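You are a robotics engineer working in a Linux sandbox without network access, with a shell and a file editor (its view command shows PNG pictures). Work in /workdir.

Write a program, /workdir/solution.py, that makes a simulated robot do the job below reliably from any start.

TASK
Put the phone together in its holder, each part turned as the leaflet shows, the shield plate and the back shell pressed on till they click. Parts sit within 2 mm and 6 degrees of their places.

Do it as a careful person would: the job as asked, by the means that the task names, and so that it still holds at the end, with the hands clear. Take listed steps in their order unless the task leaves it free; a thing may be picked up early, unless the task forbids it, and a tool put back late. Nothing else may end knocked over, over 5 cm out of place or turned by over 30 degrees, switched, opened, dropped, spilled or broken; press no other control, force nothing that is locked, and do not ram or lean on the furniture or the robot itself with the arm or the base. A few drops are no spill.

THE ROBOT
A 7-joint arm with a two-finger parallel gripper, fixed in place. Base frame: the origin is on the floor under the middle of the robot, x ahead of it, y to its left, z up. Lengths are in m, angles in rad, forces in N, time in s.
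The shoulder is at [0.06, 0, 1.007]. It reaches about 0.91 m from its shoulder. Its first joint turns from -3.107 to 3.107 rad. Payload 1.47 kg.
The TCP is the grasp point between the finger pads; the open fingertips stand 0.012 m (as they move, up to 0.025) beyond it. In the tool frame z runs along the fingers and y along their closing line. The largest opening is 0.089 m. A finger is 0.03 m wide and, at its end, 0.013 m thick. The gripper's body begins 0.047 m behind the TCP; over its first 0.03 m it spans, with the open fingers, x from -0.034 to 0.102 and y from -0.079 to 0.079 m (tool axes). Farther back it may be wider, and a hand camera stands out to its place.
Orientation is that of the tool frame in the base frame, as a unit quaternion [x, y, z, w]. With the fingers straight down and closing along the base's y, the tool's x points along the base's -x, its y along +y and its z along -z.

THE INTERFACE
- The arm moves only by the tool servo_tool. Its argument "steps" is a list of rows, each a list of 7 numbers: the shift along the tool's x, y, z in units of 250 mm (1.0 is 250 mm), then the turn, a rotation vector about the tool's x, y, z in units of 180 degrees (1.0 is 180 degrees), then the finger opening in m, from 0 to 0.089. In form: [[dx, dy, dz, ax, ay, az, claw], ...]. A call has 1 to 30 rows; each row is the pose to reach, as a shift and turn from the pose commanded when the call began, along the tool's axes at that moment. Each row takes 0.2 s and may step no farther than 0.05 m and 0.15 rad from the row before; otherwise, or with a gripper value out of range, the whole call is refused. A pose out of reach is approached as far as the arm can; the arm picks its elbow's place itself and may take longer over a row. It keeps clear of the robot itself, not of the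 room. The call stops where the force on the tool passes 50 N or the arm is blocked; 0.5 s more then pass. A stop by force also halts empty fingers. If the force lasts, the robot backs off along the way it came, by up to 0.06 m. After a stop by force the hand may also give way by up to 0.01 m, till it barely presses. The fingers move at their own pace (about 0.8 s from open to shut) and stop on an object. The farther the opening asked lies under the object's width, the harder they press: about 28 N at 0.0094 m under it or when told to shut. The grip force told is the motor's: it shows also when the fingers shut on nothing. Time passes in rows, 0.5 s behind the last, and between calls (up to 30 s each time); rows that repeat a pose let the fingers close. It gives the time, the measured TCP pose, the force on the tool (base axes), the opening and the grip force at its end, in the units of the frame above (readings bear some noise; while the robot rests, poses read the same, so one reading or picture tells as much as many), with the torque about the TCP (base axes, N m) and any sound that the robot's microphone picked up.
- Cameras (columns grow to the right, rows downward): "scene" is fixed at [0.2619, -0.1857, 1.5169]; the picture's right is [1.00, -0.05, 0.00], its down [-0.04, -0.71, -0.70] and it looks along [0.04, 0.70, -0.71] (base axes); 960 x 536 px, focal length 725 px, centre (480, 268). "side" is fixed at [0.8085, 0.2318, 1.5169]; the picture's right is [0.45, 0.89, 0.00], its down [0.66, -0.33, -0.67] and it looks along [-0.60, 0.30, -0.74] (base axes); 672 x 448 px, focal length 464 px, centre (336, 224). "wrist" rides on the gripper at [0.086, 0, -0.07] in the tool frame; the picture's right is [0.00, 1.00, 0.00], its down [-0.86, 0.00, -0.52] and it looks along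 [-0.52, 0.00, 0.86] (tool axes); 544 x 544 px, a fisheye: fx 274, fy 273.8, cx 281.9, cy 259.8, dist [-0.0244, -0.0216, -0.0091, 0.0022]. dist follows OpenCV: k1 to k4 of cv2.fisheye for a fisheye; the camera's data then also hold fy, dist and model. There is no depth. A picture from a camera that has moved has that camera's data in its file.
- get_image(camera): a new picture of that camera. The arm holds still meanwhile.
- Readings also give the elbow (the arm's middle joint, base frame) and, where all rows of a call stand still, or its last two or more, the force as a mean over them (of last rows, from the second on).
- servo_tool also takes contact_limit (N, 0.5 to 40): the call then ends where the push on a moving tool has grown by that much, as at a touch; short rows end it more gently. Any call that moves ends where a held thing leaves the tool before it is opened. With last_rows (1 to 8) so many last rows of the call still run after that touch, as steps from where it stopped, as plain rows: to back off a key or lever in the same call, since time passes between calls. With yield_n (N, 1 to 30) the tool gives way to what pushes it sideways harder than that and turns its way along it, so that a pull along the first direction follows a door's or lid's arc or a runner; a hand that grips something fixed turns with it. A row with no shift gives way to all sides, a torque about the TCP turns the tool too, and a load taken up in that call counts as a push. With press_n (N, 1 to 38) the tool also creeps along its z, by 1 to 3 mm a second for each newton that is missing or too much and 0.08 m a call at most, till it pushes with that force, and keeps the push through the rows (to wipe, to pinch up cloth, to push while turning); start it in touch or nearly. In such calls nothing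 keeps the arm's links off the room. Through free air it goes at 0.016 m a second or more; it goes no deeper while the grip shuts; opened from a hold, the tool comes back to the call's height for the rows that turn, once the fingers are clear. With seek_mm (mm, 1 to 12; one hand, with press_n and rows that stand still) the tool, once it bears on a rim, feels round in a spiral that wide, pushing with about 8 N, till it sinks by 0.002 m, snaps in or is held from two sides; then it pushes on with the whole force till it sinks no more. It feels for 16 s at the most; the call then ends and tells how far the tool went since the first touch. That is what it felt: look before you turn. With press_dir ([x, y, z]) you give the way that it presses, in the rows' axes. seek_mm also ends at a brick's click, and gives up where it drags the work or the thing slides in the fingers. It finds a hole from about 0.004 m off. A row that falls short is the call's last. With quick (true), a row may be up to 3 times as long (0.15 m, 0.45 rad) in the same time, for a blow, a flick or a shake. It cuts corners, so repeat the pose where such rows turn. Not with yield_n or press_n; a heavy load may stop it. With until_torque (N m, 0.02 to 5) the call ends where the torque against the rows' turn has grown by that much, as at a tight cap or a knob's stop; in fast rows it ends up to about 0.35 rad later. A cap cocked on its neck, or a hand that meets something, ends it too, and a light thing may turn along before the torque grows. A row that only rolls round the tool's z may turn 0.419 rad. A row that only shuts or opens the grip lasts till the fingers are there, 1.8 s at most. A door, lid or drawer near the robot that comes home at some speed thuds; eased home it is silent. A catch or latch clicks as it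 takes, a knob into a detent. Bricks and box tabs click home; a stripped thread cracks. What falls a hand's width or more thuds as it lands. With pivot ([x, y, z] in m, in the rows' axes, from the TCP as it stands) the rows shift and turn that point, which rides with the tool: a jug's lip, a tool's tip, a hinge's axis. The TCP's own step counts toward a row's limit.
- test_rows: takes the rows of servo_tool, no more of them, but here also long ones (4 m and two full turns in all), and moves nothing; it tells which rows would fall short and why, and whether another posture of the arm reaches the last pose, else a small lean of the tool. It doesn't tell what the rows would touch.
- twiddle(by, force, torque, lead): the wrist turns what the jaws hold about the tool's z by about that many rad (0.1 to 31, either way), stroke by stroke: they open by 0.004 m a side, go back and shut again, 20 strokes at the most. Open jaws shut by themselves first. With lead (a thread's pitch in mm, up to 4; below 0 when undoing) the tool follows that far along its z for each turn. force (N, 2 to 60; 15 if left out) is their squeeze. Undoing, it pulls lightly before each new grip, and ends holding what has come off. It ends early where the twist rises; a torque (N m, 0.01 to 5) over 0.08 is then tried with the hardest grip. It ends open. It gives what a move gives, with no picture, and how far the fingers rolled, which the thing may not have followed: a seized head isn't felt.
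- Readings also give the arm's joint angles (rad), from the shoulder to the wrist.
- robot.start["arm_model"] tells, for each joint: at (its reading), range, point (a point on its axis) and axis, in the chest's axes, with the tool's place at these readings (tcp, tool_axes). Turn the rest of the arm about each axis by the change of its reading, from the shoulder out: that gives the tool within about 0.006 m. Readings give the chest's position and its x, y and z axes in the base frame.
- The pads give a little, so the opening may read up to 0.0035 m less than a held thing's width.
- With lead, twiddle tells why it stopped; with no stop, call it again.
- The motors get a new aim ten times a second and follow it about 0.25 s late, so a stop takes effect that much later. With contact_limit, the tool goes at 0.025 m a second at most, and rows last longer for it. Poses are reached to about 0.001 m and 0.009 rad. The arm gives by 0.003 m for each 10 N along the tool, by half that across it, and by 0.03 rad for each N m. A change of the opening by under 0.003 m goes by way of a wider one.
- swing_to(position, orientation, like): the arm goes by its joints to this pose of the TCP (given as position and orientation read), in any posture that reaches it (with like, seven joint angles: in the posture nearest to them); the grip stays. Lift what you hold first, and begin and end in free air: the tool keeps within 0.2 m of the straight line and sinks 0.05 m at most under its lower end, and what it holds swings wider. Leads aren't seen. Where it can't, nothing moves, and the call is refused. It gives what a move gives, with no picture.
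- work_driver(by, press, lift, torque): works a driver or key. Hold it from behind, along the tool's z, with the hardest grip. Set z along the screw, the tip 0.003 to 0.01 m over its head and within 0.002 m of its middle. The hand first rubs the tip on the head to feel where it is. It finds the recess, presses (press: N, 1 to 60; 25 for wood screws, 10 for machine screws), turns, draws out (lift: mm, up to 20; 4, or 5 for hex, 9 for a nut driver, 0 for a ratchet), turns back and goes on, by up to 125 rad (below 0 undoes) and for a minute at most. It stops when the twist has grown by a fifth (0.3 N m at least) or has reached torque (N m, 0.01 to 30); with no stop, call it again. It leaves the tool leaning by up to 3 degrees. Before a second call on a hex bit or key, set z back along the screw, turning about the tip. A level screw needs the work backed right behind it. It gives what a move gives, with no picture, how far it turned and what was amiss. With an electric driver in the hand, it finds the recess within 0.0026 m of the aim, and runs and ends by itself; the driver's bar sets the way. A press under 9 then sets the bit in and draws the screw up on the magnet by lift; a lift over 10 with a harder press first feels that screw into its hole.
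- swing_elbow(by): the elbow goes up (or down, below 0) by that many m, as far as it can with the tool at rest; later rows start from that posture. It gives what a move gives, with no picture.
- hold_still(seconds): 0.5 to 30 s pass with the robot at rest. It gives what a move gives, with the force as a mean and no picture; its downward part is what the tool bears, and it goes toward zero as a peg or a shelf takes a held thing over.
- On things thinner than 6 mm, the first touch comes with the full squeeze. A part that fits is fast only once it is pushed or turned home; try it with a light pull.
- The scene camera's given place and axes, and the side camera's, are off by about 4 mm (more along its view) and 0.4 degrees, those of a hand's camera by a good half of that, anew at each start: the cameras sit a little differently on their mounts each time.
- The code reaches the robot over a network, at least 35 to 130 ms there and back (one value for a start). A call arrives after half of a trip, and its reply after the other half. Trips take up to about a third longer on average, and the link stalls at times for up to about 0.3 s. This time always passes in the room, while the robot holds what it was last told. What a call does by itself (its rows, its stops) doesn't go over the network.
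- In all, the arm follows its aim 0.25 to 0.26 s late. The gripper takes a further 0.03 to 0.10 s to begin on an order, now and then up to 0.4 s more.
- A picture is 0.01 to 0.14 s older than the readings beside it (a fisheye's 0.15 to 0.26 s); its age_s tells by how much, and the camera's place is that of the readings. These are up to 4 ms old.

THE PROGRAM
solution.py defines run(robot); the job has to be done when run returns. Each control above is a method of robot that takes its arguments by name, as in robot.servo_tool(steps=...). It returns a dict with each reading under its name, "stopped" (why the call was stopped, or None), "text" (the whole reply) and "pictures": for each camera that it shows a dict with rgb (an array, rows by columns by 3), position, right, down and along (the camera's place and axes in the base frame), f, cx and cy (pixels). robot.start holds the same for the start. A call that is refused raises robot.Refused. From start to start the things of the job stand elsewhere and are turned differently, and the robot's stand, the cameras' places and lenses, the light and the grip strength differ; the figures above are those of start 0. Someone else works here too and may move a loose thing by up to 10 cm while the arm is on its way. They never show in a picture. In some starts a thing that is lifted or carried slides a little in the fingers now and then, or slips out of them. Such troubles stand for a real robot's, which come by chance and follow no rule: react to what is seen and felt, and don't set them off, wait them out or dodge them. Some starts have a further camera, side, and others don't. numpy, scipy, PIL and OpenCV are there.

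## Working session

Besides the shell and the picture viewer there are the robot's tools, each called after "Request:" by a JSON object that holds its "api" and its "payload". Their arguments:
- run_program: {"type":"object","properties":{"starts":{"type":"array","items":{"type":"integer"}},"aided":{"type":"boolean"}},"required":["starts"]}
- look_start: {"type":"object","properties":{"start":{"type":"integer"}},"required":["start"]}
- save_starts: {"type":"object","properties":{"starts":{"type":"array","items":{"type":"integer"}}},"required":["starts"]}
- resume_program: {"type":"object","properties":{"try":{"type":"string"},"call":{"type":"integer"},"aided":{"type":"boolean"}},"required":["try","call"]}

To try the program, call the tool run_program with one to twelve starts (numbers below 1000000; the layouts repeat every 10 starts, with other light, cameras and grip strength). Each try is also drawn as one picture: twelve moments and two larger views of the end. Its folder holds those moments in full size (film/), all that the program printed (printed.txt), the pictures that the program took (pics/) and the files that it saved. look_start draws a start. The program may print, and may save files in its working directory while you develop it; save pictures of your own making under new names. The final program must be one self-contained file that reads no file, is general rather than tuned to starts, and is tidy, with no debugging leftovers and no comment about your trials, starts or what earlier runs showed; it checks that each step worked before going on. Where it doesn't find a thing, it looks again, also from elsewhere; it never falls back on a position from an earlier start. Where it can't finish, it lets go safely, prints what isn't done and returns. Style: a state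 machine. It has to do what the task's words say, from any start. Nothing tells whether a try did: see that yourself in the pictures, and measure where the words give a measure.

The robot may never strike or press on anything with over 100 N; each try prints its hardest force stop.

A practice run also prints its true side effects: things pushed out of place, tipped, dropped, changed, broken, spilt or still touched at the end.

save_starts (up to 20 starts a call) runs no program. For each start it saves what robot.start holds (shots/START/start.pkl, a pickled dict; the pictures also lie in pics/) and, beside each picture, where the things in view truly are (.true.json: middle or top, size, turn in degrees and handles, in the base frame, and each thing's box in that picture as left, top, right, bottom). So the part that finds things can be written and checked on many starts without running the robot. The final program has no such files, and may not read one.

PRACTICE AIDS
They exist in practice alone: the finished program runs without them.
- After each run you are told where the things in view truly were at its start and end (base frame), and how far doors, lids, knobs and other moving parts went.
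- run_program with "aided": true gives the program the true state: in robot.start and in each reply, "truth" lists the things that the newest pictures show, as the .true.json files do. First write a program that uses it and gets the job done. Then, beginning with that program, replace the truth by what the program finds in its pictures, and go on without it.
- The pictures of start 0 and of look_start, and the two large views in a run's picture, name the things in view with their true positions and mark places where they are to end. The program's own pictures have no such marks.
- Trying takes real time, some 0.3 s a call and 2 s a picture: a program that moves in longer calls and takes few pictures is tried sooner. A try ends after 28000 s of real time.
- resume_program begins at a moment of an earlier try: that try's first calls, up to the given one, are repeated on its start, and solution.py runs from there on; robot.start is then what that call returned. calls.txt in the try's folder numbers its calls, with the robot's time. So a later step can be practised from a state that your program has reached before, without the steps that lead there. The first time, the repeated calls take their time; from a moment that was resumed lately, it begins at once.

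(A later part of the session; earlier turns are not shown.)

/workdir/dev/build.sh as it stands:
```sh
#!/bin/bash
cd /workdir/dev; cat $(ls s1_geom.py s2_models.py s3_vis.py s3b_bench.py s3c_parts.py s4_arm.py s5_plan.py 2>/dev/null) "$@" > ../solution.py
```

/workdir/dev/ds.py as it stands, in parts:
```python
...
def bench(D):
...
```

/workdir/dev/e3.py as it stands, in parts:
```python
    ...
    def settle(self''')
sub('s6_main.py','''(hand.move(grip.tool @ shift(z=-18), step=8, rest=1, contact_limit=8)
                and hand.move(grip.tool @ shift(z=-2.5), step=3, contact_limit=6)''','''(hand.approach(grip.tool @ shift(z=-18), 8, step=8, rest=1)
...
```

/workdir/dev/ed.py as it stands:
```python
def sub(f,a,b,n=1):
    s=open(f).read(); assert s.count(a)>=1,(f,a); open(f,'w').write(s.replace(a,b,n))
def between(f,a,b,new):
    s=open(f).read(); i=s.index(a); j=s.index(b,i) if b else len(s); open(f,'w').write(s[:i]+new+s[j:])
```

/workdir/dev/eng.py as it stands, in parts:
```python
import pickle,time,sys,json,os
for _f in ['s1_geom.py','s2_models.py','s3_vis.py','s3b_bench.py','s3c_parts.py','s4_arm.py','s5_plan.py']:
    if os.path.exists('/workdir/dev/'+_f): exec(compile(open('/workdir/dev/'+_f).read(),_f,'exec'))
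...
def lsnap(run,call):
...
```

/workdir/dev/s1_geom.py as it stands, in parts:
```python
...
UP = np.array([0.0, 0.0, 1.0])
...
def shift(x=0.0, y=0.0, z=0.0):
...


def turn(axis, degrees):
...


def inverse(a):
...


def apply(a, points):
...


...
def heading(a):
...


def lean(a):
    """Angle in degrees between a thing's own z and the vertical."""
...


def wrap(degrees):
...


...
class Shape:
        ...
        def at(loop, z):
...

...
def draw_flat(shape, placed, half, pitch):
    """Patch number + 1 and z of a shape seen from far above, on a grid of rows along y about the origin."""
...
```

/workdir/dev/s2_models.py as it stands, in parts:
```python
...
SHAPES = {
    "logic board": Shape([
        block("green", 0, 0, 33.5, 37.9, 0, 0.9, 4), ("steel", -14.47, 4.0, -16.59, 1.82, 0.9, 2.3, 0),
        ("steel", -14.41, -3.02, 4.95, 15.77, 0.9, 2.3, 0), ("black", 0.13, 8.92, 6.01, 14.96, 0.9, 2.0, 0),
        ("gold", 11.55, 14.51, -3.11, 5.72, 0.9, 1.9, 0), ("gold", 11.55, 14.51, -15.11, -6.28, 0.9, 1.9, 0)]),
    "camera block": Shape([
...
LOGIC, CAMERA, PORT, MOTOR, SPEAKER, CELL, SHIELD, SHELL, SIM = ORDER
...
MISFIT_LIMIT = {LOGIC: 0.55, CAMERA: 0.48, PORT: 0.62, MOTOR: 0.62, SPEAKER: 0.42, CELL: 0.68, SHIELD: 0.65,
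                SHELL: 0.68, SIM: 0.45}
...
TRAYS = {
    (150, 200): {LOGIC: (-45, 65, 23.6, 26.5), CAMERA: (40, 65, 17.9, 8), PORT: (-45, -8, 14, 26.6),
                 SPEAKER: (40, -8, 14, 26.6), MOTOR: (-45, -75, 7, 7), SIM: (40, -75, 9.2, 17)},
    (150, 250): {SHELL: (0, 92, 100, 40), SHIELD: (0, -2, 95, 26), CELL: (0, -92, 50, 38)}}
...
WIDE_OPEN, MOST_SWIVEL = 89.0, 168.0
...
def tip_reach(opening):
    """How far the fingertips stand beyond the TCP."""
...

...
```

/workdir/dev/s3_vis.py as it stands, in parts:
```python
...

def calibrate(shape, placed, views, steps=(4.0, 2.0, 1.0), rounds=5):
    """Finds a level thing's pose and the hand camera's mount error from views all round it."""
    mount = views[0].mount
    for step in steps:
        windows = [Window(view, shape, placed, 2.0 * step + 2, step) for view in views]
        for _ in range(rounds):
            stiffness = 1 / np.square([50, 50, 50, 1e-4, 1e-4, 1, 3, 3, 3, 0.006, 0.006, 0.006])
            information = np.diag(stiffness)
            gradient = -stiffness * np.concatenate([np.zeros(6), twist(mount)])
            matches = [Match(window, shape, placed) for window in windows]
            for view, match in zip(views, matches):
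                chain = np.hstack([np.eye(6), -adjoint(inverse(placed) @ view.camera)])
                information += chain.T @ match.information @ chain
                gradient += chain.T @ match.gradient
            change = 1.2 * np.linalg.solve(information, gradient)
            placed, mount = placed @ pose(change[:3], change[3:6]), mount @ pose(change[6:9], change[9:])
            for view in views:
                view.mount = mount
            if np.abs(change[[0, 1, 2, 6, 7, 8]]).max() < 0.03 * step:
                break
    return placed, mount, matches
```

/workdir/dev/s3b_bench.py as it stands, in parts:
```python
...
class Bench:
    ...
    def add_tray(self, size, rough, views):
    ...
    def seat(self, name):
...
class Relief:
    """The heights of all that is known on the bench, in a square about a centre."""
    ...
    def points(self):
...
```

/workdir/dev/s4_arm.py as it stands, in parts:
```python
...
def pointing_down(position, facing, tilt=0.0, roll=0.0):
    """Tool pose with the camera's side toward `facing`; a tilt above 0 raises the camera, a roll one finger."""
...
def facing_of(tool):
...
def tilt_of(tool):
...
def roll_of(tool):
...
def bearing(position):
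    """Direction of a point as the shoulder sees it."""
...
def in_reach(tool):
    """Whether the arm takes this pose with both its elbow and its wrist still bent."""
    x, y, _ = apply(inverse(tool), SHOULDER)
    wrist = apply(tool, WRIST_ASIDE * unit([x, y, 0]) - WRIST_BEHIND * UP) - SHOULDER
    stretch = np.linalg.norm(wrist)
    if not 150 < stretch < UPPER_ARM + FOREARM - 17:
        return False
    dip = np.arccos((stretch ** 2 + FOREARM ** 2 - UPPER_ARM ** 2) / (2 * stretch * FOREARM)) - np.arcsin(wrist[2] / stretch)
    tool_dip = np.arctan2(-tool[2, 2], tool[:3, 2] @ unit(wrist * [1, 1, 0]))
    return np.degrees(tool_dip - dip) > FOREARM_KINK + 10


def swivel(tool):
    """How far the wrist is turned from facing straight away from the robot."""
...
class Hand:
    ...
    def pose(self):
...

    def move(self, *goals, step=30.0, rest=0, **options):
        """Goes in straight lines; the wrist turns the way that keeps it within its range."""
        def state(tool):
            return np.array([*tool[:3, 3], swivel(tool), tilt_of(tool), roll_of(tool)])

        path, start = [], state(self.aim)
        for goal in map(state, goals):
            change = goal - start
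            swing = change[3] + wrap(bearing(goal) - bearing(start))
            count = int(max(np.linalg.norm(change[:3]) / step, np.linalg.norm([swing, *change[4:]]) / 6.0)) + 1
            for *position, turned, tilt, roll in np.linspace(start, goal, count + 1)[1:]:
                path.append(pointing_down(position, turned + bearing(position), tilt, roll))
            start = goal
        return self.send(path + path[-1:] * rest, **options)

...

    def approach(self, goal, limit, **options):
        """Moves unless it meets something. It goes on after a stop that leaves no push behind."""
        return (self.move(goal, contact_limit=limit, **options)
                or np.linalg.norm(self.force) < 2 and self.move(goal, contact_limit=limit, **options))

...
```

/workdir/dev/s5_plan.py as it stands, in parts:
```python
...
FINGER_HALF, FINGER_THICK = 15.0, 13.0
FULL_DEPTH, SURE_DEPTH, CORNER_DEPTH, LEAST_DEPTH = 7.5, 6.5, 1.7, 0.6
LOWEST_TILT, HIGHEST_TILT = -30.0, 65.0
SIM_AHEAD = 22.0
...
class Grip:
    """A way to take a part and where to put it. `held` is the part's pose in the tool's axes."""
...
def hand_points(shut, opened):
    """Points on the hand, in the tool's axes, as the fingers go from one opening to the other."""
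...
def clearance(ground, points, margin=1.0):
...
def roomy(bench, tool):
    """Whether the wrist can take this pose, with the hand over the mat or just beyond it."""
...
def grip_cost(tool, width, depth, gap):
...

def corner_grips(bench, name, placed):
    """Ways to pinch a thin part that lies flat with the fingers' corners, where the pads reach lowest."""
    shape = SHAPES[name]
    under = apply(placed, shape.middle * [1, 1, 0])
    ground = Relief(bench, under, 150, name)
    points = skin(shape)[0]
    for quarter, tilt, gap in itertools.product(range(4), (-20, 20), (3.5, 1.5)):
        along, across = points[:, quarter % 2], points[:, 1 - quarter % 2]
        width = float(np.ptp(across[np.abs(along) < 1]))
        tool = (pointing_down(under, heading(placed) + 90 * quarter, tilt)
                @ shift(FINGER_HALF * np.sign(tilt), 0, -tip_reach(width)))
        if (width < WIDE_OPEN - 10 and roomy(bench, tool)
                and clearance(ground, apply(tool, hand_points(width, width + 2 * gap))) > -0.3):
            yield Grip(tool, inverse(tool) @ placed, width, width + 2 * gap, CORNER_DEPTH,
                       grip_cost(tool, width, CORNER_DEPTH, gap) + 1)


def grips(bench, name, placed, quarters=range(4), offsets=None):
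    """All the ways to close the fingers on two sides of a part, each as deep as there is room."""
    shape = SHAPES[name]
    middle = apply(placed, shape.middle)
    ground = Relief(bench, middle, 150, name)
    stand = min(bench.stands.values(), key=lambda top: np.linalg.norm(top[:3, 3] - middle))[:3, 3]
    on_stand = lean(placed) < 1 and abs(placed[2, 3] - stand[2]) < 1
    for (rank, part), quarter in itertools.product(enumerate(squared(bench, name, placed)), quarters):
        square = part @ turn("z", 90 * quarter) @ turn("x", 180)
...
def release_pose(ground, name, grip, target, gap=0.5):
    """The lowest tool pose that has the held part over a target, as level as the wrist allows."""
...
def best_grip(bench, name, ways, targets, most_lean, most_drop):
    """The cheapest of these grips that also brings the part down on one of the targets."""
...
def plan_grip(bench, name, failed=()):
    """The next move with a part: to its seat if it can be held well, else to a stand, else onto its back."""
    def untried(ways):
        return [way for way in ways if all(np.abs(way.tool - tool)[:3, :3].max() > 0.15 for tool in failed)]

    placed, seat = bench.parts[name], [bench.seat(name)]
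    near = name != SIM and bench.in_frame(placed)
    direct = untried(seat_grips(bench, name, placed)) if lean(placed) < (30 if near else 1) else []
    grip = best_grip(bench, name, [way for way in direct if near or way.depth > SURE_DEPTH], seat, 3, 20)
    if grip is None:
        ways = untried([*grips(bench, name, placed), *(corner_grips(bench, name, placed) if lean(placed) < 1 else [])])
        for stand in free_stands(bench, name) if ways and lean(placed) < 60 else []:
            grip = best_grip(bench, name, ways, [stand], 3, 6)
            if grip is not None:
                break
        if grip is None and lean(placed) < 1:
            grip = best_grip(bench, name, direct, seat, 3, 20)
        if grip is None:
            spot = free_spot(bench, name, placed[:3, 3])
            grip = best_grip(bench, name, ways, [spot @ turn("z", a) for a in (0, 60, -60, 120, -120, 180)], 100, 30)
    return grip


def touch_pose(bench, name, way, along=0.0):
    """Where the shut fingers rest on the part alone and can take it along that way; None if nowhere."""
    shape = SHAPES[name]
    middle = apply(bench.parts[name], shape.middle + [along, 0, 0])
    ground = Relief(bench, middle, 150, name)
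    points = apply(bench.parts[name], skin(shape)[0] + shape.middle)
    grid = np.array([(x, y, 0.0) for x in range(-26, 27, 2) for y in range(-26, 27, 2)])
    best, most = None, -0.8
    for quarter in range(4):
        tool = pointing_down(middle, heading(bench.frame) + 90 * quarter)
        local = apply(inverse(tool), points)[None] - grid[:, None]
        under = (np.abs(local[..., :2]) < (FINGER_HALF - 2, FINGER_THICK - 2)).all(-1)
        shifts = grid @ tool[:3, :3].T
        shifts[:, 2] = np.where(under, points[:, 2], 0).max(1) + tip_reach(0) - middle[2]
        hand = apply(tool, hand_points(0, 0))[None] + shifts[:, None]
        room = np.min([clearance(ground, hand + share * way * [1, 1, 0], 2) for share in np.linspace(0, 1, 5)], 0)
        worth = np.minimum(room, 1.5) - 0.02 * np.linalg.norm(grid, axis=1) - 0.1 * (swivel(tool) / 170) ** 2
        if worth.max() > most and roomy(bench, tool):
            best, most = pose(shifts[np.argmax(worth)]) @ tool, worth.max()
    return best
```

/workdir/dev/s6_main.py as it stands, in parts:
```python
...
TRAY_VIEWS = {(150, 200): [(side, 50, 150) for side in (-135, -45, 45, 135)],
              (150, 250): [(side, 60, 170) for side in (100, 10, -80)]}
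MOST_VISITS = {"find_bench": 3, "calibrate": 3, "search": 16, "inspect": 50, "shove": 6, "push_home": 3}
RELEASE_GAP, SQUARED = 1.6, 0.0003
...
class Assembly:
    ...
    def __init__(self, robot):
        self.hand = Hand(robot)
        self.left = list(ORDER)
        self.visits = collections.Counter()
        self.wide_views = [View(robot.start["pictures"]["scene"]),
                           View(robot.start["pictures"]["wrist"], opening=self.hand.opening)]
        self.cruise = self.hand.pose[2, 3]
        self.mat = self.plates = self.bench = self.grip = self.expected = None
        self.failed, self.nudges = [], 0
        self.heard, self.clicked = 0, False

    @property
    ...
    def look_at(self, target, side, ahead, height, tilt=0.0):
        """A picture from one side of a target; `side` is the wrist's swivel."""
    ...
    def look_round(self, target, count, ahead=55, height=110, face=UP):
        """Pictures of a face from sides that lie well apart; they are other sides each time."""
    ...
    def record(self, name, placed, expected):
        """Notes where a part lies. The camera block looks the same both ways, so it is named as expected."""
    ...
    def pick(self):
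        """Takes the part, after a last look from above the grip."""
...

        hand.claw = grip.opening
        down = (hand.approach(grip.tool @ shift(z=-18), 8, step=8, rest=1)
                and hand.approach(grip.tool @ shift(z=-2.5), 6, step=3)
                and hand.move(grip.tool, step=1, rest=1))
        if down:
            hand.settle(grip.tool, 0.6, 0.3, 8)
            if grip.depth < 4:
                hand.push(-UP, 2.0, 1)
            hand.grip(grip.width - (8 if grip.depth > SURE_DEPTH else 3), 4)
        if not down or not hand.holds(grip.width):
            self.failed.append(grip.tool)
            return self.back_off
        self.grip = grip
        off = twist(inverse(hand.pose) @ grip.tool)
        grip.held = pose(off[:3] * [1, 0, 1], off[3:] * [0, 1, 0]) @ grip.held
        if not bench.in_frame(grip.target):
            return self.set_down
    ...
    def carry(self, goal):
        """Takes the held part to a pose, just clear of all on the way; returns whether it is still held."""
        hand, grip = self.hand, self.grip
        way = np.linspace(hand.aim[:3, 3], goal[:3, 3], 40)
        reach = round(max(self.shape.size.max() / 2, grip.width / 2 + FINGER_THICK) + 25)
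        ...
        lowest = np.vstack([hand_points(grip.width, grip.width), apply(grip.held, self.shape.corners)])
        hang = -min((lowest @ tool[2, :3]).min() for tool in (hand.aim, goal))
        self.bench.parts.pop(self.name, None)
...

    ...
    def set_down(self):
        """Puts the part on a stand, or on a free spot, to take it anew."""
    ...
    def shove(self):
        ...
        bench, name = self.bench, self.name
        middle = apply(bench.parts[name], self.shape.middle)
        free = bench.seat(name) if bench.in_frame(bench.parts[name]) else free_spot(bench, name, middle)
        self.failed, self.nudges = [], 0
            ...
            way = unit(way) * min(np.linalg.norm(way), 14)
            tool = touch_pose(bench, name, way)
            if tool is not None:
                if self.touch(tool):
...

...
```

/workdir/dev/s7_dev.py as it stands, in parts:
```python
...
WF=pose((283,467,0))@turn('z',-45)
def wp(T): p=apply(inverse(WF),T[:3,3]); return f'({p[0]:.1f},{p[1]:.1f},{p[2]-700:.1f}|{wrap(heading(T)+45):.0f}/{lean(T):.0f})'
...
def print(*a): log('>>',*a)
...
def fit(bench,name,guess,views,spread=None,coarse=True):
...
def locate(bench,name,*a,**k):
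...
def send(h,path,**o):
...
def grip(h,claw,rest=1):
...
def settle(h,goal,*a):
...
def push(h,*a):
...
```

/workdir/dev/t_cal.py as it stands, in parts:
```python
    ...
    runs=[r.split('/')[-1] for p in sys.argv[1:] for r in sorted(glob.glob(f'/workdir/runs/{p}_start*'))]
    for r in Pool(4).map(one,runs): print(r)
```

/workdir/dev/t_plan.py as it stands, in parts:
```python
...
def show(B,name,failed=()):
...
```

```bash
cd /workdir/runs; for s in 132 135 131; do echo == $s; sed -n '/^next_part loud/,/^next_part pouch/p' 043_start$s/log.txt | sed -n '/DROP/,$p' | grep -E "DROP|plan|grip.*->|STOP|locate|push|lost" | cut -c1-135 | head -13; done; echo; sed -n '/^next_part sim/,$p' 043_start131/log.txt | grep -E "DROP|plan|grip.*->|STOP|locate|push|lost|fit" | cut -c1-135 | head -16;  echo; sed -n '/^next_part cam/,/^next_part port/p' 043_start132/log.txt | sed -n '/DROP/,$p' | grep -E "DROP|plan|STOP|locate|lost|fit" | cut -c1-135 | head -18
```

```text
== 132
DROP 0.2847064847694411 (-101.6,-25.6,89.3|0/0)
lost loudspeaker call 683 pic 134 t1253
    plan f-171 t0 r-0 a0 d2.4 o7 > (-164.6,-33.9,53.4|-0/0)
    push False (-106.4,-27.6,65.8|-171/180) 742.6 [-0.3 -0.2 -0.2]
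    grip 34.9 -> 38.1 12.3N tip 742.2 [-0.8  0.3  2.6]
    STOP stopped in row 4: the held thing left the tool; the commanded pose is now the measured one (-106.2,-28.3,105.5|-171/180) [-0.2
lost loudspeaker call 705 pic 137 t1284
    locate loudspeaker (-101.8,-50.0,41.2|10/1)
    plan f10 t0 r-0 a0 d2.4 o7 > (-164.6,-33.9,53.4|-0/0)
    push False (-102.0,-50.1,65.5|10/180) 742.3 [-0.2  0.2 -0.1]
    grip 34.9 -> 38.1 12.0N tip 742.5 [-0.4  1.4  3.2]
    STOP stopped in row 3: the held thing left the tool; the commanded pose is now the measured one (-102.4,-49.5,78.8|10/179) [0.6 0.7
lost loudspeaker call 723 pic 140 t1313
== 135
DROP 0.44311263590903033 (-68.3,-23.9,88.6|0/1)
lost loudspeaker call 814 pic 127 t1247
    locate loudspeaker (-89.2,-17.5,45.0|0/24)
    plan f-180 t0 r-0 a-0 d4.4 o7 > (-164.5,-33.1,53.5|0/0)
    grip 34.9 -> 35.8 2.1N tip 748.4 [ 0.1 -2.6  6.8]
    grip 41.8 -> 41.7 0.0N tip 748.9 [0.1 0.5 0.1]
    locate loudspeaker (-95.8,-16.8,41.4|0/1)
    plan f0 t0 r-0 a6 d2.4 o7 > (-164.5,-33.1,53.5|0/0)
    push False (-102.5,-15.1,65.7|0/180) 742.5 [ 0.1 -0.5  0.2]
    grip 34.9 -> 37.4 9.7N tip 743.3 [0.2 0.8 3.2]
    STOP stopped in row 3: the held thing left the tool; the commanded pose is now the measured one (-102.6,-15.2,81.4|0/180) [0.2 0.9 
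lost loudspeaker call 866 pic 134 t1328
    plan f-180 t20 r-0 a-15 d1.7 o7 > (-164.5,-33.1,53.5|0/0)
== 131
DROP 0.23993874577684043 (-114.6,-29.3,89.7|0/0)
lost loudspeaker call 580 pic 99 t1001
    plan f180 t0 r-0 a2 d2.4 o7 > (-164.5,-34.4,53.8|-0/0)
    push False (-112.3,-29.1,66.1|180/180) 742.8 [-0.2 -1.  -0.5]
    grip 34.9 -> 38.0 7.5N tip 742.3 [0.1 0.  0.8]
    grip 43.0 -> 42.5 0.1N tip 754.8 [ 0.7 -0.4 -1.2]
    plan f90 t0 r-0 a0 d10.2 o7 > (51.7,-7.4,72.5|0/0)
    grip 11.9 -> 20.0 18.9N tip 746.3 [-0.4 -0.2  0.2]
    grip 25.0 -> 24.8 0.0N tip 778.1 [-0.2 -0.1 -0.2]

    fit 3 (-155.1,-96.0,50.4|7/38) q0.21 [-0.35  0.16  0.67  0.62  0.4   0.3 ]
    plan f9 t-5 r-3 a-8 d6.9 o7 > (-164.8,-101.4,53.8|-0/0)
    fit 1 (-154.9,-95.8,50.3|7/39) q0.17 [ 0.23  0.14  0.06 -0.05  0.05  0.21]
    grip 19.0 -> 19.0 1.4N tip 747.3 [ 0.4 -2.7  1.2]
    grip 25.0 -> 24.9 0.2N tip 747.5 [-0.7  1.   2.1]
    fit 3 (-151.2,-93.0,45.4|7/2) q0.19 [  6.5    2.51  -1.16   1.46 -38.14  -1.43]
    plan f-173 t-20 r-0 a15 d1.7 o7 > (-164.8,-101.4,53.8|-0/0)
    fit 1 (-150.6,-92.8,44.8|9/0) q0.18 [ 0.58  0.16 -0.   -0.    0.    1.06]
    push True (-145.1,-91.9,73.4|-173/160) 749.0 [-1.1  1.   3.3]
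    grip 24.0 -> 26.0 5.1N tip 749.0 [-0.5  0.2  5.6]
    STOP stopped in row 7: the held thing left the tool; the commanded pose is now the measured one (-158.2,-105.7,87.6|180/160) [-0.1 
lost sim carrier call 993 pic 160 t1618
    fit 2 (-164.2,-105.1,54.0|-1/1) q0.18 [-0.05  0.63  0.21 -0.87 -0.11 -1.06]
    plan f89 t0 r-0 a22 d10.3 o7 > (-46.0,-18.3,70.3|0/0)
    fit 1 (-164.3,-105.2,53.8|-1/0) q0.18 [-0.08 -0.09  0.01 -0.02  0.01  0.22]
    grip 8.7 -> 17.1 20.3N tip 745.3 [-1.1  0.   2.5]

DROP 0.6965908177204829 (-81.4,25.7,89.5|0/0)
lost camera block call 172 pic 38 t326
    fit 2 (-79.1,23.2,48.0|6/65) q2.04 [  2.27  -2.55   2.08 -62.2  -17.86  -4.51]
    locate camera block (-41.4,39.6,57.5|-18/95)
    plan f90 t-10 r16 a-14 d9.0 o7 > (-40.0,75.0,41.9|-180/0)
    fit 1 (-41.5,39.5,57.6|-18/95) q1.15 [ 0.14  0.1   0.14  0.03  0.08 -0.11]
    fit 3 (-38.5,38.3,55.6|25/86) q0.94 [-0.82 -3.33  1.39  3.51  9.65  7.12]
    locate camera block None
    locate camera block (59.9,38.8,57.0|-148/98)
    fit 3 (56.6,38.7,54.4|-109/111) q1.12 [ -1.63   3.83   0.2  -10.49 -11.02  -7.68]
    locate camera block None
    locate camera block None
    locate camera block None
    locate camera block None
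    locate camera block None
    locate camera block None
    locate camera block (-163.9,15.9,49.1|180/90)
    fit 3 (-164.2,15.8,49.4|179/91) q0.41 [ 0.34  0.36 -0.1   0.69 -0.28 -0.72]
```

```bash
cd /workdir/dev; export OMP_NUM_THREADS=1; cat > e5.py <<'E'
from ed import *
between('s5_plan.py','def corner_grips(','def grips(bench','''def corner_grips(bench, name, placed):
    """Ways to pinch a part that lies flat with the fingers' corners, which hold a thin edge best."""
    shape = SHAPES[name]
    middle = apply(placed, shape.middle)
    ground = Relief(bench, middle, 150, name)
    under = np.array([*middle[:2], ground.at(middle)])
    outline = draw_flat(shape, pose(-shape.middle), 70, 0.25)[0] > 0
    tilts = (-20, 20) if lean(placed) < 1 else (LOWEST_TILT,) if lean(placed) > 170 else ()
    for quarter, tilt, gap in itertools.product(range(4), tilts, (3.5, 1.5)):
        width = 0.25 * outline.take(len(outline) // 2, 1 - quarter % 2).sum()
        tool = (pointing_down(under, heading(placed) + 90 * quarter, tilt)
                @ shift(FINGER_HALF * np.sign(tilt), 0, -tip_reach(width)))
        if (width < WIDE_OPEN - 10 and roomy(bench, tool)
                and clearance(ground, apply(tool, hand_points(width, width + 2 * gap))) > -0.3):
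            yield Grip(tool, inverse(tool) @ placed, width, width + 2 * gap, CORNER_DEPTH,
                       grip_cost(tool, width, CORNER_DEPTH, gap) + 1)


''')
sub('s5_plan.py','*(corner_grips(bench, name, placed) if lean(placed) < 1 else [])]','*corner_grips(bench, name, placed)]')
sub('s5_plan.py','-30.0, 65.0','-30.0, 70.0')
sub('s5_plan.py','for a in (0, 60, -60, 120, -120, 180)], 100, 30)','for a in range(0, 360, 20)], 88, 30)')
sub('s4_arm.py','FOREARM_KINK + 10','FOREARM_KINK + 4')
between('s4_arm.py','    def move(self','    def approach(','''    def path(self, *goals, step=30.0):
        """Poses along straight lines; the wrist turns the way that keeps it within its range."""
        def state(tool):
            return np.array([*tool[:3, 3], swivel(tool), tilt_of(tool), roll_of(tool)])

        rows, start = [], state(self.aim)
        for goal in map(state, goals):
            change = goal - start
            swing = change[3] + wrap(bearing(goal) - bearing(start))
            count = int(max(np.linalg.norm(change[:3]) / step, np.linalg.norm([swing, *change[4:]]) / 6.0)) + 1
            for *position, turned, tilt, roll in np.linspace(start, goal, count + 1)[1:]:
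                rows.append(pointing_down(position, turned + bearing(position), tilt, roll))
            start = goal
        return rows

    def move(self, *goals, step=30.0, rest=0, **options):
        rows = self.path(*goals, step=step)
        return self.send(rows + rows[-1:] * rest, **options)

    def travel(self, goal, height, **options):
        """Goes up, across with the TCP at least at that height, and down to the goal."""
        over = [shift(z=max(height - tool[2, 3], 0)) @ tool for tool in (self.aim, goal)]
        if over[0][2, 3] > self.aim[2, 3] + 1 and not self.move(over[0], step=12):
            return False
        awkward = not all(map(in_reach, self.path(over[1])))
        upright = [pointing_down(tool[:3, 3], facing_of(tool)) for tool in over if awkward]
        return self.move(*upright, over[1], over[1], goal, **options)

''')
sub('s6_main.py','''        hang = -min((lowest @ tool[2, :3]).min() for tool in (hand.aim, goal))''','''        hang = -min((lowest @ tool[2, :3]).min() for tool in (*hand.path(goal), turn("x", 180)))''')
E
python3 e5.py; cat > x4.py <<'E'
def hook(A):
    NAME,SPOT,TRIALS=CASES[min(CASES,key=lambda k:np.linalg.norm(np.array(k)-A.hand.pose[:2,3]))]
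    A.left[:]=[NAME]
    def survey():
        size,other=((150,200),(150,250)) if NAME in TRAYS[150,200] else ((150,250),(150,200)); c=A.plates[size][:3,3]; views=[A.look_at(c,*w) for w in TRAY_VIEWS[size]]
        A.bench.add_tray(size,A.plates[size],views); A.bench.add_tray(other,A.plates[other],A.wide_views[2:])
        for name in TRAYS[size]:
            p=locate(A.bench,name,views,c,130)
            if p is not None: A.record(name,p,A.bench.stands[name])
        return experiment
    def measure(P):
        B=A.bench; views=A.look_round(P[:3,3],2); Q,q=fit(B,NAME,P,views)
        if q>MISFIT_LIMIT[NAME]: Q=locate(B,NAME,views,P[:3,3],45)
        A.record(NAME,Q,P); return B.parts[NAME]
    def experiment():
        B,h=A.bench,A.hand; P=measure(B.parts[NAME])
        spot=WF@shift(*SPOT[:2],B.level+SPOT[2])
        g=best_grip(B,NAME,grips(B,NAME,P),[spot],3,30); 
        global plan_grip; plan_grip=lambda *a:g
        A.pick(); A.set_down(); P=spot; out={}
        outline=draw_flat(SHAPES[NAME],pose(-SHAPES[NAME].middle),70,0.25)[0]>0
        for tilt,force,quarter,sq in TRIALS:
            P=measure(P); w=0.25*outline.take(len(outline)//2,1-quarter%2).sum() if tilt else SHAPES[NAME].size[1-quarter%2]
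            f=heading(P)+90*quarter
            if abs(swivel(pointing_down(P[:3,3],f)))>100: f+=180
            low=np.array([-FINGER_HALF*np.sign(tilt),0,tip_reach(w)])
            T=pointing_down(P[:3,3],f,tilt)@pose(-low)
            h.claw=w+7; h.travel(shift(z=15)@T,A.cruise); h.move(shift(z=1.5)@T,step=3,rest=1); h.settle(shift(z=1.5)@T,0.5,1,5)
            h.push(-UP,force,8); f1=h.force[2]
            h.grip(max(0,w-sq),4); o=h.opening; gf=h.reading['grasp_force']
            a=h.aim; ok=h.move(shift(z=14)@a,step=12) and h.move(shift(8,0,14)@a,shift(-8,0,14)@a,shift(z=14)@a,rest=2) and abs(h.opening-o)<0.7
            out.setdefault((tilt,force,quarter,sq),[]).append(f'{"Y" if ok else "n"}{o-w:.1f}/{gf:.0f}')
            if ok: h.move(shift(z=P[2,3]+1-apply(h.pose,low)[2])@h.aim,step=3,rest=2)
            h.grip(w+8,2); h.move(shift(z=15)@h.aim,step=5)
        for k,v in out.items(): _print(NAME[:4],k,*v)
        return None
    A.survey=survey
T=[(t,2,q,s) for t in (0,-20,-30) for q in (0,1) for s in (2,3.5,7)]*2
CASES={(387,322):(SPEAKER,(-75,-100,0),T),(-154,331):(SIM,(-75,-100,0),T),(210,472):(PORT,(-75,-100,0),T),(404,254):(LOGIC,(-75,-100,0),T),(13,523):(SHIELD,(0,-110,0),[(t,2,0,s) for t in (-10,-20,-30) for s in (2,3.5,5)]*3)}
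E
./build.sh s6_main.py s7_dev.py x4.py
```

```text
(no output)
```

Request:
{"api": "run_program", "payload": {"starts": [1,3,7,4,5]}}

```text
start 1: the program ran to its end; ended at 1363 s after 844 calls; force stops 0; side effects: none; picture: runs/044_start1/film.png
truly, at the start (base frame, m): logic board middle [0.132, 0.666, 0.755], turned -43.0 degrees; camera block middle [0.123, 0.597, 0.748], turned -43.0 degrees; port board middle [0.082, 0.62, 0.755], turned -45.0 degrees; coin motor middle [0.083, 0.562, 0.747], turned -69.0 degrees; small loudspeaker middle [0.143, 0.56, 0.755], turned -45.0 degrees; pouch cell middle [0.337, 0.235, 0.756], turned -44.0 degrees; sim carrier middle [0.106, 0.509, 0.751], turned -37.0 degrees; shield plate middle [0.411, 0.298, 0.755], turned -56.0 degrees; back shell middle [0.471, 0.366, 0.756], turned -45.0 degrees; empty phone frame middle [0.283, 0.467, 0.772], turned -45.0 degrees; leaflet middle [0.457, 0.656, 0.873], turned -47.0 degrees
truly, at the end (base frame, m): logic board middle [0.132, 0.666, 0.755], turned -43.0 degrees; camera block middle [0.123, 0.597, 0.748], turned -43.0 degrees; port board middle [0.082, 0.62, 0.755], turned -45.0 degrees; coin motor middle [0.083, 0.562, 0.747], turned -69.0 degrees; small loudspeaker middle [0.169, 0.436, 0.743], turned -46.0 degrees; pouch cell middle [0.337, 0.235, 0.756], turned -44.0 degrees; sim carrier middle [0.106, 0.509, 0.751], turned -37.0 degrees; shield plate middle [0.411, 0.298, 0.755], turned -56.0 degrees; back shell middle [0.471, 0.366, 0.756], turned -45.0 degrees; empty phone frame middle [0.283, 0.467, 0.772], turned -45.0 degrees; leaflet middle [0.457, 0.656, 0.873], turned -47.0 degrees
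loud (0, 2, 0, 2) Y-0.2/6 Y-0.3/8
loud (0, 2, 0, 3.5) Y0.1/10 Y-0.1/11
loud (0, 2, 0, 7) Y-0.1/26 Y0.3/26
loud (0, 2, 1, 2) Y0.0/6 Y0.0/8
loud (0, 2, 1, 3.5) Y-0.2/11 Y0.2/11
loud (0, 2, 1, 7) Y-0.1/23 Y0.2/23
loud (-20, 2, 0, 2) Y0.6/8 Y0.4/7
loud (-20, 2, 0, 3.5) Y0.4/10 Y0.4/11
loud (-20, 2, 0, 7) Y0.4/22 Y0.0/24
loud (-20, 2, 1, 2) Y0.2/5 Y0.7/6
loud (-20, 2, 1, 3.5) Y0.4/11 Y0.5/11
loud (-20, 2, 1, 7) Y0.4/24 Y-0.2/24
loud (-30, 2, 0, 2) Y0.2/8 Y0.2/8
loud (-30, 2, 0, 3.5) Y0.2/11 Y0.2/10
loud (-30, 2, 0, 7) Y0.2/24 Y0.2/26
loud (-30, 2, 1, 2) Y0.2/7 Y0.2/6
loud (-30, 2, 1, 3.5) Y0.2/10 Y0.4/10
loud (-30, 2, 1, 7) Y0.2/22 Y0.4/24
<find_bench><calibrate>ps LEFT ['loudspeaker'] cpu 56

start 3: the program ran to its end; ended at 1306 s after 823 calls; force stops 0; side effects: none; picture: runs/044_start3/film.png
truly, at the start (base frame, m): logic board middle [0.142, 0.649, 0.752], turned -64.0 degrees; camera block middle [0.185, 0.601, 0.748], turned -49.0 degrees; port board middle [0.082, 0.62, 0.755], turned -45.0 degrees; coin motor middle [0.057, 0.576, 0.747], turned -46.0 degrees; small loudspeaker middle [0.123, 0.558, 0.751], turned -7.0 degrees; pouch cell middle [0.343, 0.23, 0.756], turned -50.0 degrees; sim carrier middle [0.095, 0.512, 0.755], turned -45.0 degrees; shield plate middle [0.405, 0.299, 0.755], turned -45.0 degrees; back shell middle [0.471, 0.366, 0.756], turned -45.0 degrees
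truly, at the end (base frame, m): logic board middle [0.142, 0.649, 0.752], turned -64.0 degrees; camera block middle [0.167, 0.568, 0.748], turned -72.0 degrees; port board middle [0.082, 0.62, 0.755], turned -45.0 degrees; coin motor middle [0.057, 0.576, 0.747], turned -46.0 degrees; small loudspeaker middle [0.123, 0.558, 0.751], turned -7.0 degrees; pouch cell middle [0.343, 0.23, 0.756], turned -50.0 degrees; sim carrier middle [0.182, 0.476, 0.743], turned -41.0 degrees; shield plate middle [0.405, 0.299, 0.755], turned -45.0 degrees; back shell middle [0.471, 0.366, 0.756], turned -45.0 degrees; empty phone frame middle [0.279, 0.467, 0.78], turned -62.0 degrees; leaflet middle [0.396, 0.731, 0.873], turned -54.0 degrees
sim  (0, 2, 0, 2) n-1.4/2 n-1.5/2
sim  (0, 2, 0, 3.5) n-3.5/2 n-2.8/2
sim  (0, 2, 0, 7) Y-6.5/0 Y-6.7/2
sim  (0, 2, 1, 2) Y0.4/10 Y0.4/10
sim  (0, 2, 1, 3.5) Y0.5/16 Y0.6/16
sim  (0, 2, 1, 7) Y0.7/18 Y0.5/20
sim  (-20, 2, 0, 2) Y-0.4/5 n-0.9/2
sim  (-20, 2, 0, 3.5) Y-3.6/0 n-2.3/2
sim  (-20, 2, 0, 7) Y0.2/27 Y-7.7/0
sim  (-20, 2, 1, 2) Y-0.4/7 Y-0.3/4
sim  (-20, 2, 1, 3.5) Y-0.6/10 Y-0.4/10
sim  (-20, 2, 1, 7) Y-0.3/28 Y-0.3/28
sim  (-30, 2, 0, 2) n-1.1/2 Y0.3/6
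sim  (-30, 2, 0, 3.5) n-3.4/0 Y-3.7/1
sim  (-30, 2, 0, 7) Y-8.0/0 Y-6.8/0
sim  (-30, 2, 1, 2) Y-0.4/5 Y-0.3/4
sim  (-30, 2, 1, 3.5) Y-0.6/10 Y-0.4/10
sim  (-30, 2, 1, 7) Y-0.4/18 Y-0.3/28
<find_bench><calibrate>ps LEFT ['sim carrier'] cpu 64

start 7: the program ran to its end; ended at 1320 s after 811 calls; force stops 0; side effects: none; picture: runs/044_start7/film.png
truly, at the start (base frame, m): logic board middle [0.125, 0.664, 0.755], turned -39.0 degrees; camera block middle [0.161, 0.627, 0.748], turned -42.0 degrees; port board middle [0.082, 0.62, 0.755], turned -45.0 degrees; coin motor middle [0.046, 0.575, 0.747], turned -52.0 degrees; small loudspeaker middle [0.144, 0.56, 0.755], turned -41.0 degrees; pouch cell middle [0.341, 0.236, 0.756], turned -45.0 degrees; sim carrier middle [0.078, 0.553, 0.746], turned -63.0 degrees; shield plate middle [0.401, 0.299, 0.755], turned -38.0 degrees; back shell middle [0.471, 0.366, 0.756], turned -45.0 degrees; empty phone frame middle [0.283, 0.467, 0.772], turned -45.0 degrees; leaflet middle [0.417, 0.695, 0.873], turned -52.0 degrees
truly, at the end (base frame, m): logic board middle [0.125, 0.664, 0.755], turned -39.0 degrees; camera block middle [0.161, 0.627, 0.748], turned -42.0 degrees; port board middle [0.179, 0.455, 0.743], turned -52.0 degrees; coin motor middle [0.046, 0.575, 0.747], turned -52.0 degrees; small loudspeaker middle [0.144, 0.56, 0.755], turned -41.0 degrees; pouch cell middle [0.341, 0.236, 0.756], turned -45.0 degrees; sim carrier middle [0.078, 0.553, 0.746], turned -63.0 degrees; shield plate middle [0.401, 0.299, 0.755], turned -38.0 degrees; back shell middle [0.471, 0.366, 0.756], turned -45.0 degrees; empty phone frame middle [0.283, 0.467, 0.772], turned -45.0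 degrees; leaflet middle [0.417, 0.695, 0.873], turned -52.0 degrees
port (0, 2, 0, 2) n-1.7/1 n-0.5/3
port (0, 2, 0, 3.5) n-3.0/3 n-3.2/4
port (0, 2, 0, 7) n-5.1/0 Y-6.6/0
port (0, 2, 1, 2) Y0.1/4 Y-0.1/6
port (0, 2, 1, 3.5) Y-0.1/9 Y-0.1/9
port (0, 2, 1, 7) Y0.1/22 Y0.2/22
port (-20, 2, 0, 2) Y0.4/5 Y0.2/4
port (-20, 2, 0, 3.5) Y0.2/10 Y0.5/10
port (-20, 2, 0, 7) Y0.2/21 Y0.0/21
port (-20, 2, 1, 2) Y0.4/5 Y0.2/6
port (-20, 2, 1, 3.5) Y0.4/10 Y0.4/10
port (-20, 2, 1, 7) Y0.4/22 Y0.4/22
port (-30, 2, 0, 2) Y0.4/6 Y0.2/4
port (-30, 2, 0, 3.5) Y0.4/10 Y0.4/10
port (-30, 2, 0, 7) Y0.4/21 Y0.2/21
port (-30, 2, 1, 2) Y0.1/6 Y0.4/5
port (-30, 2, 1, 3.5) Y0.7/10 Y0.4/11
port (-30, 2, 1, 7) Y0.4/17 Y0.2/22
<find_bench><calibrate>ps LEFT ['port board'] cpu 44

start 4: the program ran to its end; ended at 1341 s after 868 calls; force stops 0; side effects: none; picture: runs/044_start4/film.png
truly, at the start (base frame, m): logic board middle [0.134, 0.672, 0.755], turned -45.0 degrees; camera block middle [0.166, 0.636, 0.748], turned -56.0 degrees; port board middle [0.082, 0.62, 0.755], turned -45.0 degrees; coin motor middle [0.188, 0.607, 0.75], turned -41.0 degrees; small loudspeaker middle [0.142, 0.58, 0.751], turned -47.0 degrees; pouch cell middle [0.342, 0.229, 0.756], turned -51.0 degrees; sim carrier middle [0.081, 0.566, 0.746], turned -49.0 degrees; shield plate middle [0.405, 0.313, 0.755], turned -47.0 degrees; back shell middle [0.471, 0.366, 0.756], turned -45.0 degrees; empty phone frame middle [0.283, 0.467, 0.772], turned -45.0 degrees
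truly, at the end (base frame, m): logic board middle [0.158, 0.435, 0.743], turned -40.0 degrees; camera block middle [0.166, 0.636, 0.748], turned -56.0 degrees; port board middle [0.082, 0.62, 0.755], turned -45.0 degrees; small loudspeaker middle [0.142, 0.58, 0.751], turned -47.0 degrees; pouch cell middle [0.342, 0.229, 0.756], turned -51.0 degrees; sim carrier middle [0.081, 0.566, 0.746], turned -49.0 degrees; shield plate middle [0.405, 0.313, 0.755], turned -47.0 degrees; back shell middle [0.471, 0.366, 0.756], turned -45.0 degrees; empty phone frame middle [0.283, 0.467, 0.772], turned -45.0 degrees; leaflet middle [0.432, 0.662, 0.873], turned -41.0 degrees
logi (0, 2, 0, 2) Y-0.2/5 Y0.1/8
logi (0, 2, 0, 3.5) Y0.3/10 Y0.2/12
logi (0, 2, 0, 7) Y0.0/23 Y0.0/25
logi (0, 2, 1, 2) Y0.0/5 Y0.1/5
logi (0, 2, 1, 3.5) Y0.3/11 Y0.1/11
logi (0, 2, 1, 7) Y0.1/23 Y-0.2/24
logi (-20, 2, 0, 2) Y0.2/6 Y0.0/7
logi (-20, 2, 0, 3.5) Y0.4/13 Y0.2/10
logi (-20, 2, 0, 7) Y0.2/21 Y0.4/25
logi (-20, 2, 1, 2) Y0.5/7 Y0.2/7
logi (-20, 2, 1, 3.5) Y0.5/11 Y0.1/11
logi (-20, 2, 1, 7) Y0.1/27 Y0.2/25
logi (-30, 2, 0, 2) Y0.2/6 Y0.2/8
logi (-30, 2, 0, 3.5) Y0.4/11 Y0.0/11
logi (-30, 2, 0, 7) Y0.5/24 Y0.2/26
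logi (-30, 2, 1, 2) Y0.4/8 Y0.5/6
logi (-30, 2, 1, 3.5) Y0.1/11 Y0.2/11
logi (-30, 2, 1, 7) Y0.5/27 Y0.1/26
<find_bench><calibrate>ps LEFT ['logic board'] cpu 55

start 5: the program ran to its end; ended at 1034 s after 665 calls; force stops 0; side effects: none; picture: runs/044_start5/film.png
truly, at the start (base frame, m): logic board middle [0.144, 0.661, 0.754], turned -44.0 degrees; camera block middle [0.175, 0.59, 0.748], turned -39.0 degrees; port board middle [0.081, 0.618, 0.755], turned -40.0 degrees; small loudspeaker middle [0.133, 0.57, 0.751], turned -45.0 degrees; pouch cell middle [0.341, 0.236, 0.756], turned -45.0 degrees; sim carrier middle [0.095, 0.512, 0.755], turned -45.0 degrees; shield plate middle [0.402, 0.294, 0.755], turned -42.0 degrees; back shell middle [0.469, 0.37, 0.756], turned -46.0 degrees; empty phone frame middle [0.283, 0.467, 0.772], turned -45.0 degrees
truly, at the end (base frame, m): logic board middle [0.144, 0.661, 0.754], turned -44.0 degrees; camera block middle [0.175, 0.59, 0.748], turned -39.0 degrees; port board middle [0.081, 0.618, 0.755], turned -40.0 degrees; pouch cell middle [0.341, 0.236, 0.756], turned -45.0 degrees; sim carrier middle [0.095, 0.512, 0.755], turned -45.0 degrees; shield plate middle [0.216, 0.371, 0.743], turned -45.0 degrees; back shell middle [0.469, 0.37, 0.756], turned -46.0 degrees; empty phone frame middle [0.283, 0.467, 0.772], turned -45.0 degrees; leaflet middle [0.487, 0.664, 0.873], turned -37.0 degrees
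shie (-10, 2, 0, 2) Y-0.6/3 Y-0.5/2 Y-0.8/2
shie (-10, 2, 0, 3.5) Y-0.8/5 Y-0.6/4 Y-0.6/6
shie (-10, 2, 0, 5) Y-0.5/8 Y-0.6/7 Y-0.5/7
shie (-20, 2, 0, 2) Y-0.5/3 Y0.0/4 n-0.0/4
shie (-20, 2, 0, 3.5) Y-0.9/5 Y-0.6/4 Y-0.6/5
shie (-20, 2, 0, 5) Y-0.5/8 Y-0.4/9 Y-0.8/8
shie (-30, 2, 0, 2) Y-0.2/2 Y-0.4/4 Y-0.0/4
shie (-30, 2, 0, 3.5) Y-0.9/5 Y-0.6/5 Y-0.4/6
shie (-30, 2, 0, 5) Y-0.6/8 Y-0.2/9 Y-0.1/8
<find_bench><calibrate>ps LEFT ['shield plate'] cpu 42
```

```bash
cd /workdir/dev; export OMP_NUM_THREADS=1; cat > e6.py <<'E'
from ed import *
sub('s5_plan.py','7.5, 6.5, 1.7, 0.6','7.5, 6.5, 1.7, 1.4')
sub('s5_plan.py','''    for quarter, tilt, gap in itertools.product(range(4), tilts, (3.5, 1.5)):''','''    for quarter, tilt, gap in itertools.product((1, 3) if name == SIM else range(4), tilts, (3.5, 1.5)):''')
sub('s5_plan.py','''def touch_pose(''','''def drag_ways(bench, name):
    """Short level ways to drag a part along, first those that end farthest from anything in its way."""
    shape, placed = SHAPES[name], bench.parts[name]
    middle = apply(placed, shape.middle)
    ground = Relief(bench, middle, 120, name, 2.0)
    walls = ground.points[ground.heights > apply(placed, shape.corners)[:, 2].min() + 2]

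    def worth(way):
        room = np.linalg.norm((walls - middle - way)[:, :2], axis=1).min(initial=shape.size.max() / 2 + 22)
        return room - 0.05 * np.linalg.norm(middle + way - bench.seat(name)[:3, 3])

    ways = [apply(turn("z", angle), [length, 0, 0]) for angle in range(0, 360, 30) for length in (8, 16)]
    return sorted(ways, key=worth, reverse=True)[:10]


def touch_pose(''')
between('s6_main.py','''        middle = apply(bench.parts[name], self.shape.middle)
        free = bench.seat''','''            tool = touch_pose(bench, name, way)
            if tool is not None''','''        self.failed, self.nudges = [], 0
        for way in drag_ways(bench, name):
''')
sub('s6_main.py','"shove": 6','"shove": 8')
sub('s6_main.py','hand.push(-UP, 2.0, 1)','hand.push(-UP, 2.0, 3)')
sub('s6_main.py','(8 if grip.depth > SURE_DEPTH else 3)','(8 if grip.depth > SURE_DEPTH else 5)')
sub('s3_vis.py','steps=(4.0, 2.0, 1.0), rounds=5','steps=(7.0, 4.0, 2.0, 1.0), rounds=6')
E
python3 e6.py; sed -i 's/for r in Pool(4).map(one,runs): print(r)/for r in map(one,runs): print(r[:13],r[r.index("->"):])/' t_cal.py; time python3 t_cal.py 042 043; cat > t_plan3.py <<'E'
from t_plan import *
for run,call,name in (('043_start137',391,MOTOR),('043_start131',407,MOTOR),('043_start137',986,SHIELD),('043_start137',1664,SIM)):
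    B,d=lsnap(run,call); g=show(B,name)
    if g is not None and lean(B.parts[name])>100:
        T=release_pose(Relief(B,g.target[:3,3],150,name),name,g,g.target); print('  release',wp(T),tilt_of(T),swivel(T),wp(T@g.held))
    for w in drag_ways(B,name):
        t=touch_pose(B,name,w)
        if t is not None:
            print('  drag',apply(inverse(WF),w+WF[:3,3]),wp(t)); B.parts[name]=pose(w)@B.parts[name]; show(B,name); break
run='042_start128'; f=sorted(glob.glob(f'/workdir/runs/{run}/s*_next_part.pkl'))[-2]; B,d=lsnap(run,int(f.split('/s0')[-1][:3])); name=SIM; show(B,name)
for w in drag_ways(B,name):
    t=touch_pose(B,name,w)
    if t is not None:
        print('  drag',apply(inverse(WF),w+WF[:3,3]),wp(t)); B.parts[name]=pose(w)@B.parts[name]; show(B,name); break
E
python3 t_plan3.py
```

```text
042_start120  -> (0.1,-0.3,68.2|0/0) 0.48
042_start121  -> (0.1,-0.2,68.6|0/0) 0.44
042_start122  -> (-0.1,-0.4,68.4|0/0) 0.47
042_start123  -> (0.3,-0.3,68.3|-0/0) 0.48
042_start124  -> (0.0,-0.4,68.4|0/0) 0.44
042_start125  -> (0.1,-0.3,68.7|-0/0) 0.43
042_start126  -> (0.1,-0.4,68.7|0/0) 0.42
042_start127  -> (-0.2,-0.1,68.7|0/0) 0.43
042_start128  -> (-0.1,-0.4,67.7|0/0) 0.49
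042_start129  -> (-0.2,-0.5,68.6|0/0) 0.47
043_start131  -> (-0.2,-0.4,68.8|0/0) 0.41
043_start132  -> (-0.3,-0.3,68.4|0/0) 0.41
043_start135  -> (0.1,-0.2,68.6|0/0) 0.51
043_start137  -> (-0.0,-0.7,68.1|0/0) 0.46
coin motor (34.9,9.8,70.2|13/3) None 7.7s
  drag [-15.45  -4.14   0.  ] (22.8,7.8,98.3|90/180)
coin motor (19.5,5.7,70.2|13/3) f58 t0 r-3 a10 w10 d2.3 o3 c6.2> (52.1,18.9,71.4|0/0) 2.6s
coin motor (32.7,8.2,71.3|-3/5) None 6.5s
  drag [-11.31 -11.31   0.  ] (22.7,8.4,99.7|90/180)
coin motor (21.4,-3.1,71.3|-3/5) f-2 t0 r-5 a0 w10 d2.2 o3 c6.5> (51.9,19.1,72.1|0/0) 2.7s
shield plate (205.3,-44.2,54.0|-1/20) None 1.9s
  drag [ -4.14 -15.45   0.  ] (205.3,-44.4,83.6|90/180)
shield plate (201.2,-59.7,54.0|-1/20) None 1.9s
sim carrier (-88.5,-123.5,43.0|1/178) None 2.9s
  drag [ 4.14 15.45  0.  ] (-88.5,-123.5,68.8|90/180)
sim carrier (-84.4,-108.1,43.0|1/178) None 2.7s
sim carrier (-183.1,-96.0,43.7|18/0) None 1.6s
  drag [-15.45   4.14   0.  ] (-185.1,-96.0,70.3|90/180)
sim carrier (-198.6,-91.9,43.7|18/0) f108 t0 r-0 a0 w17 d2.0 o7 c7.1> (-164.5,-100.3,52.7|0/0) 0.7s
real	1m31.148s
user	1m26.443s
sys	0m2.905s
```

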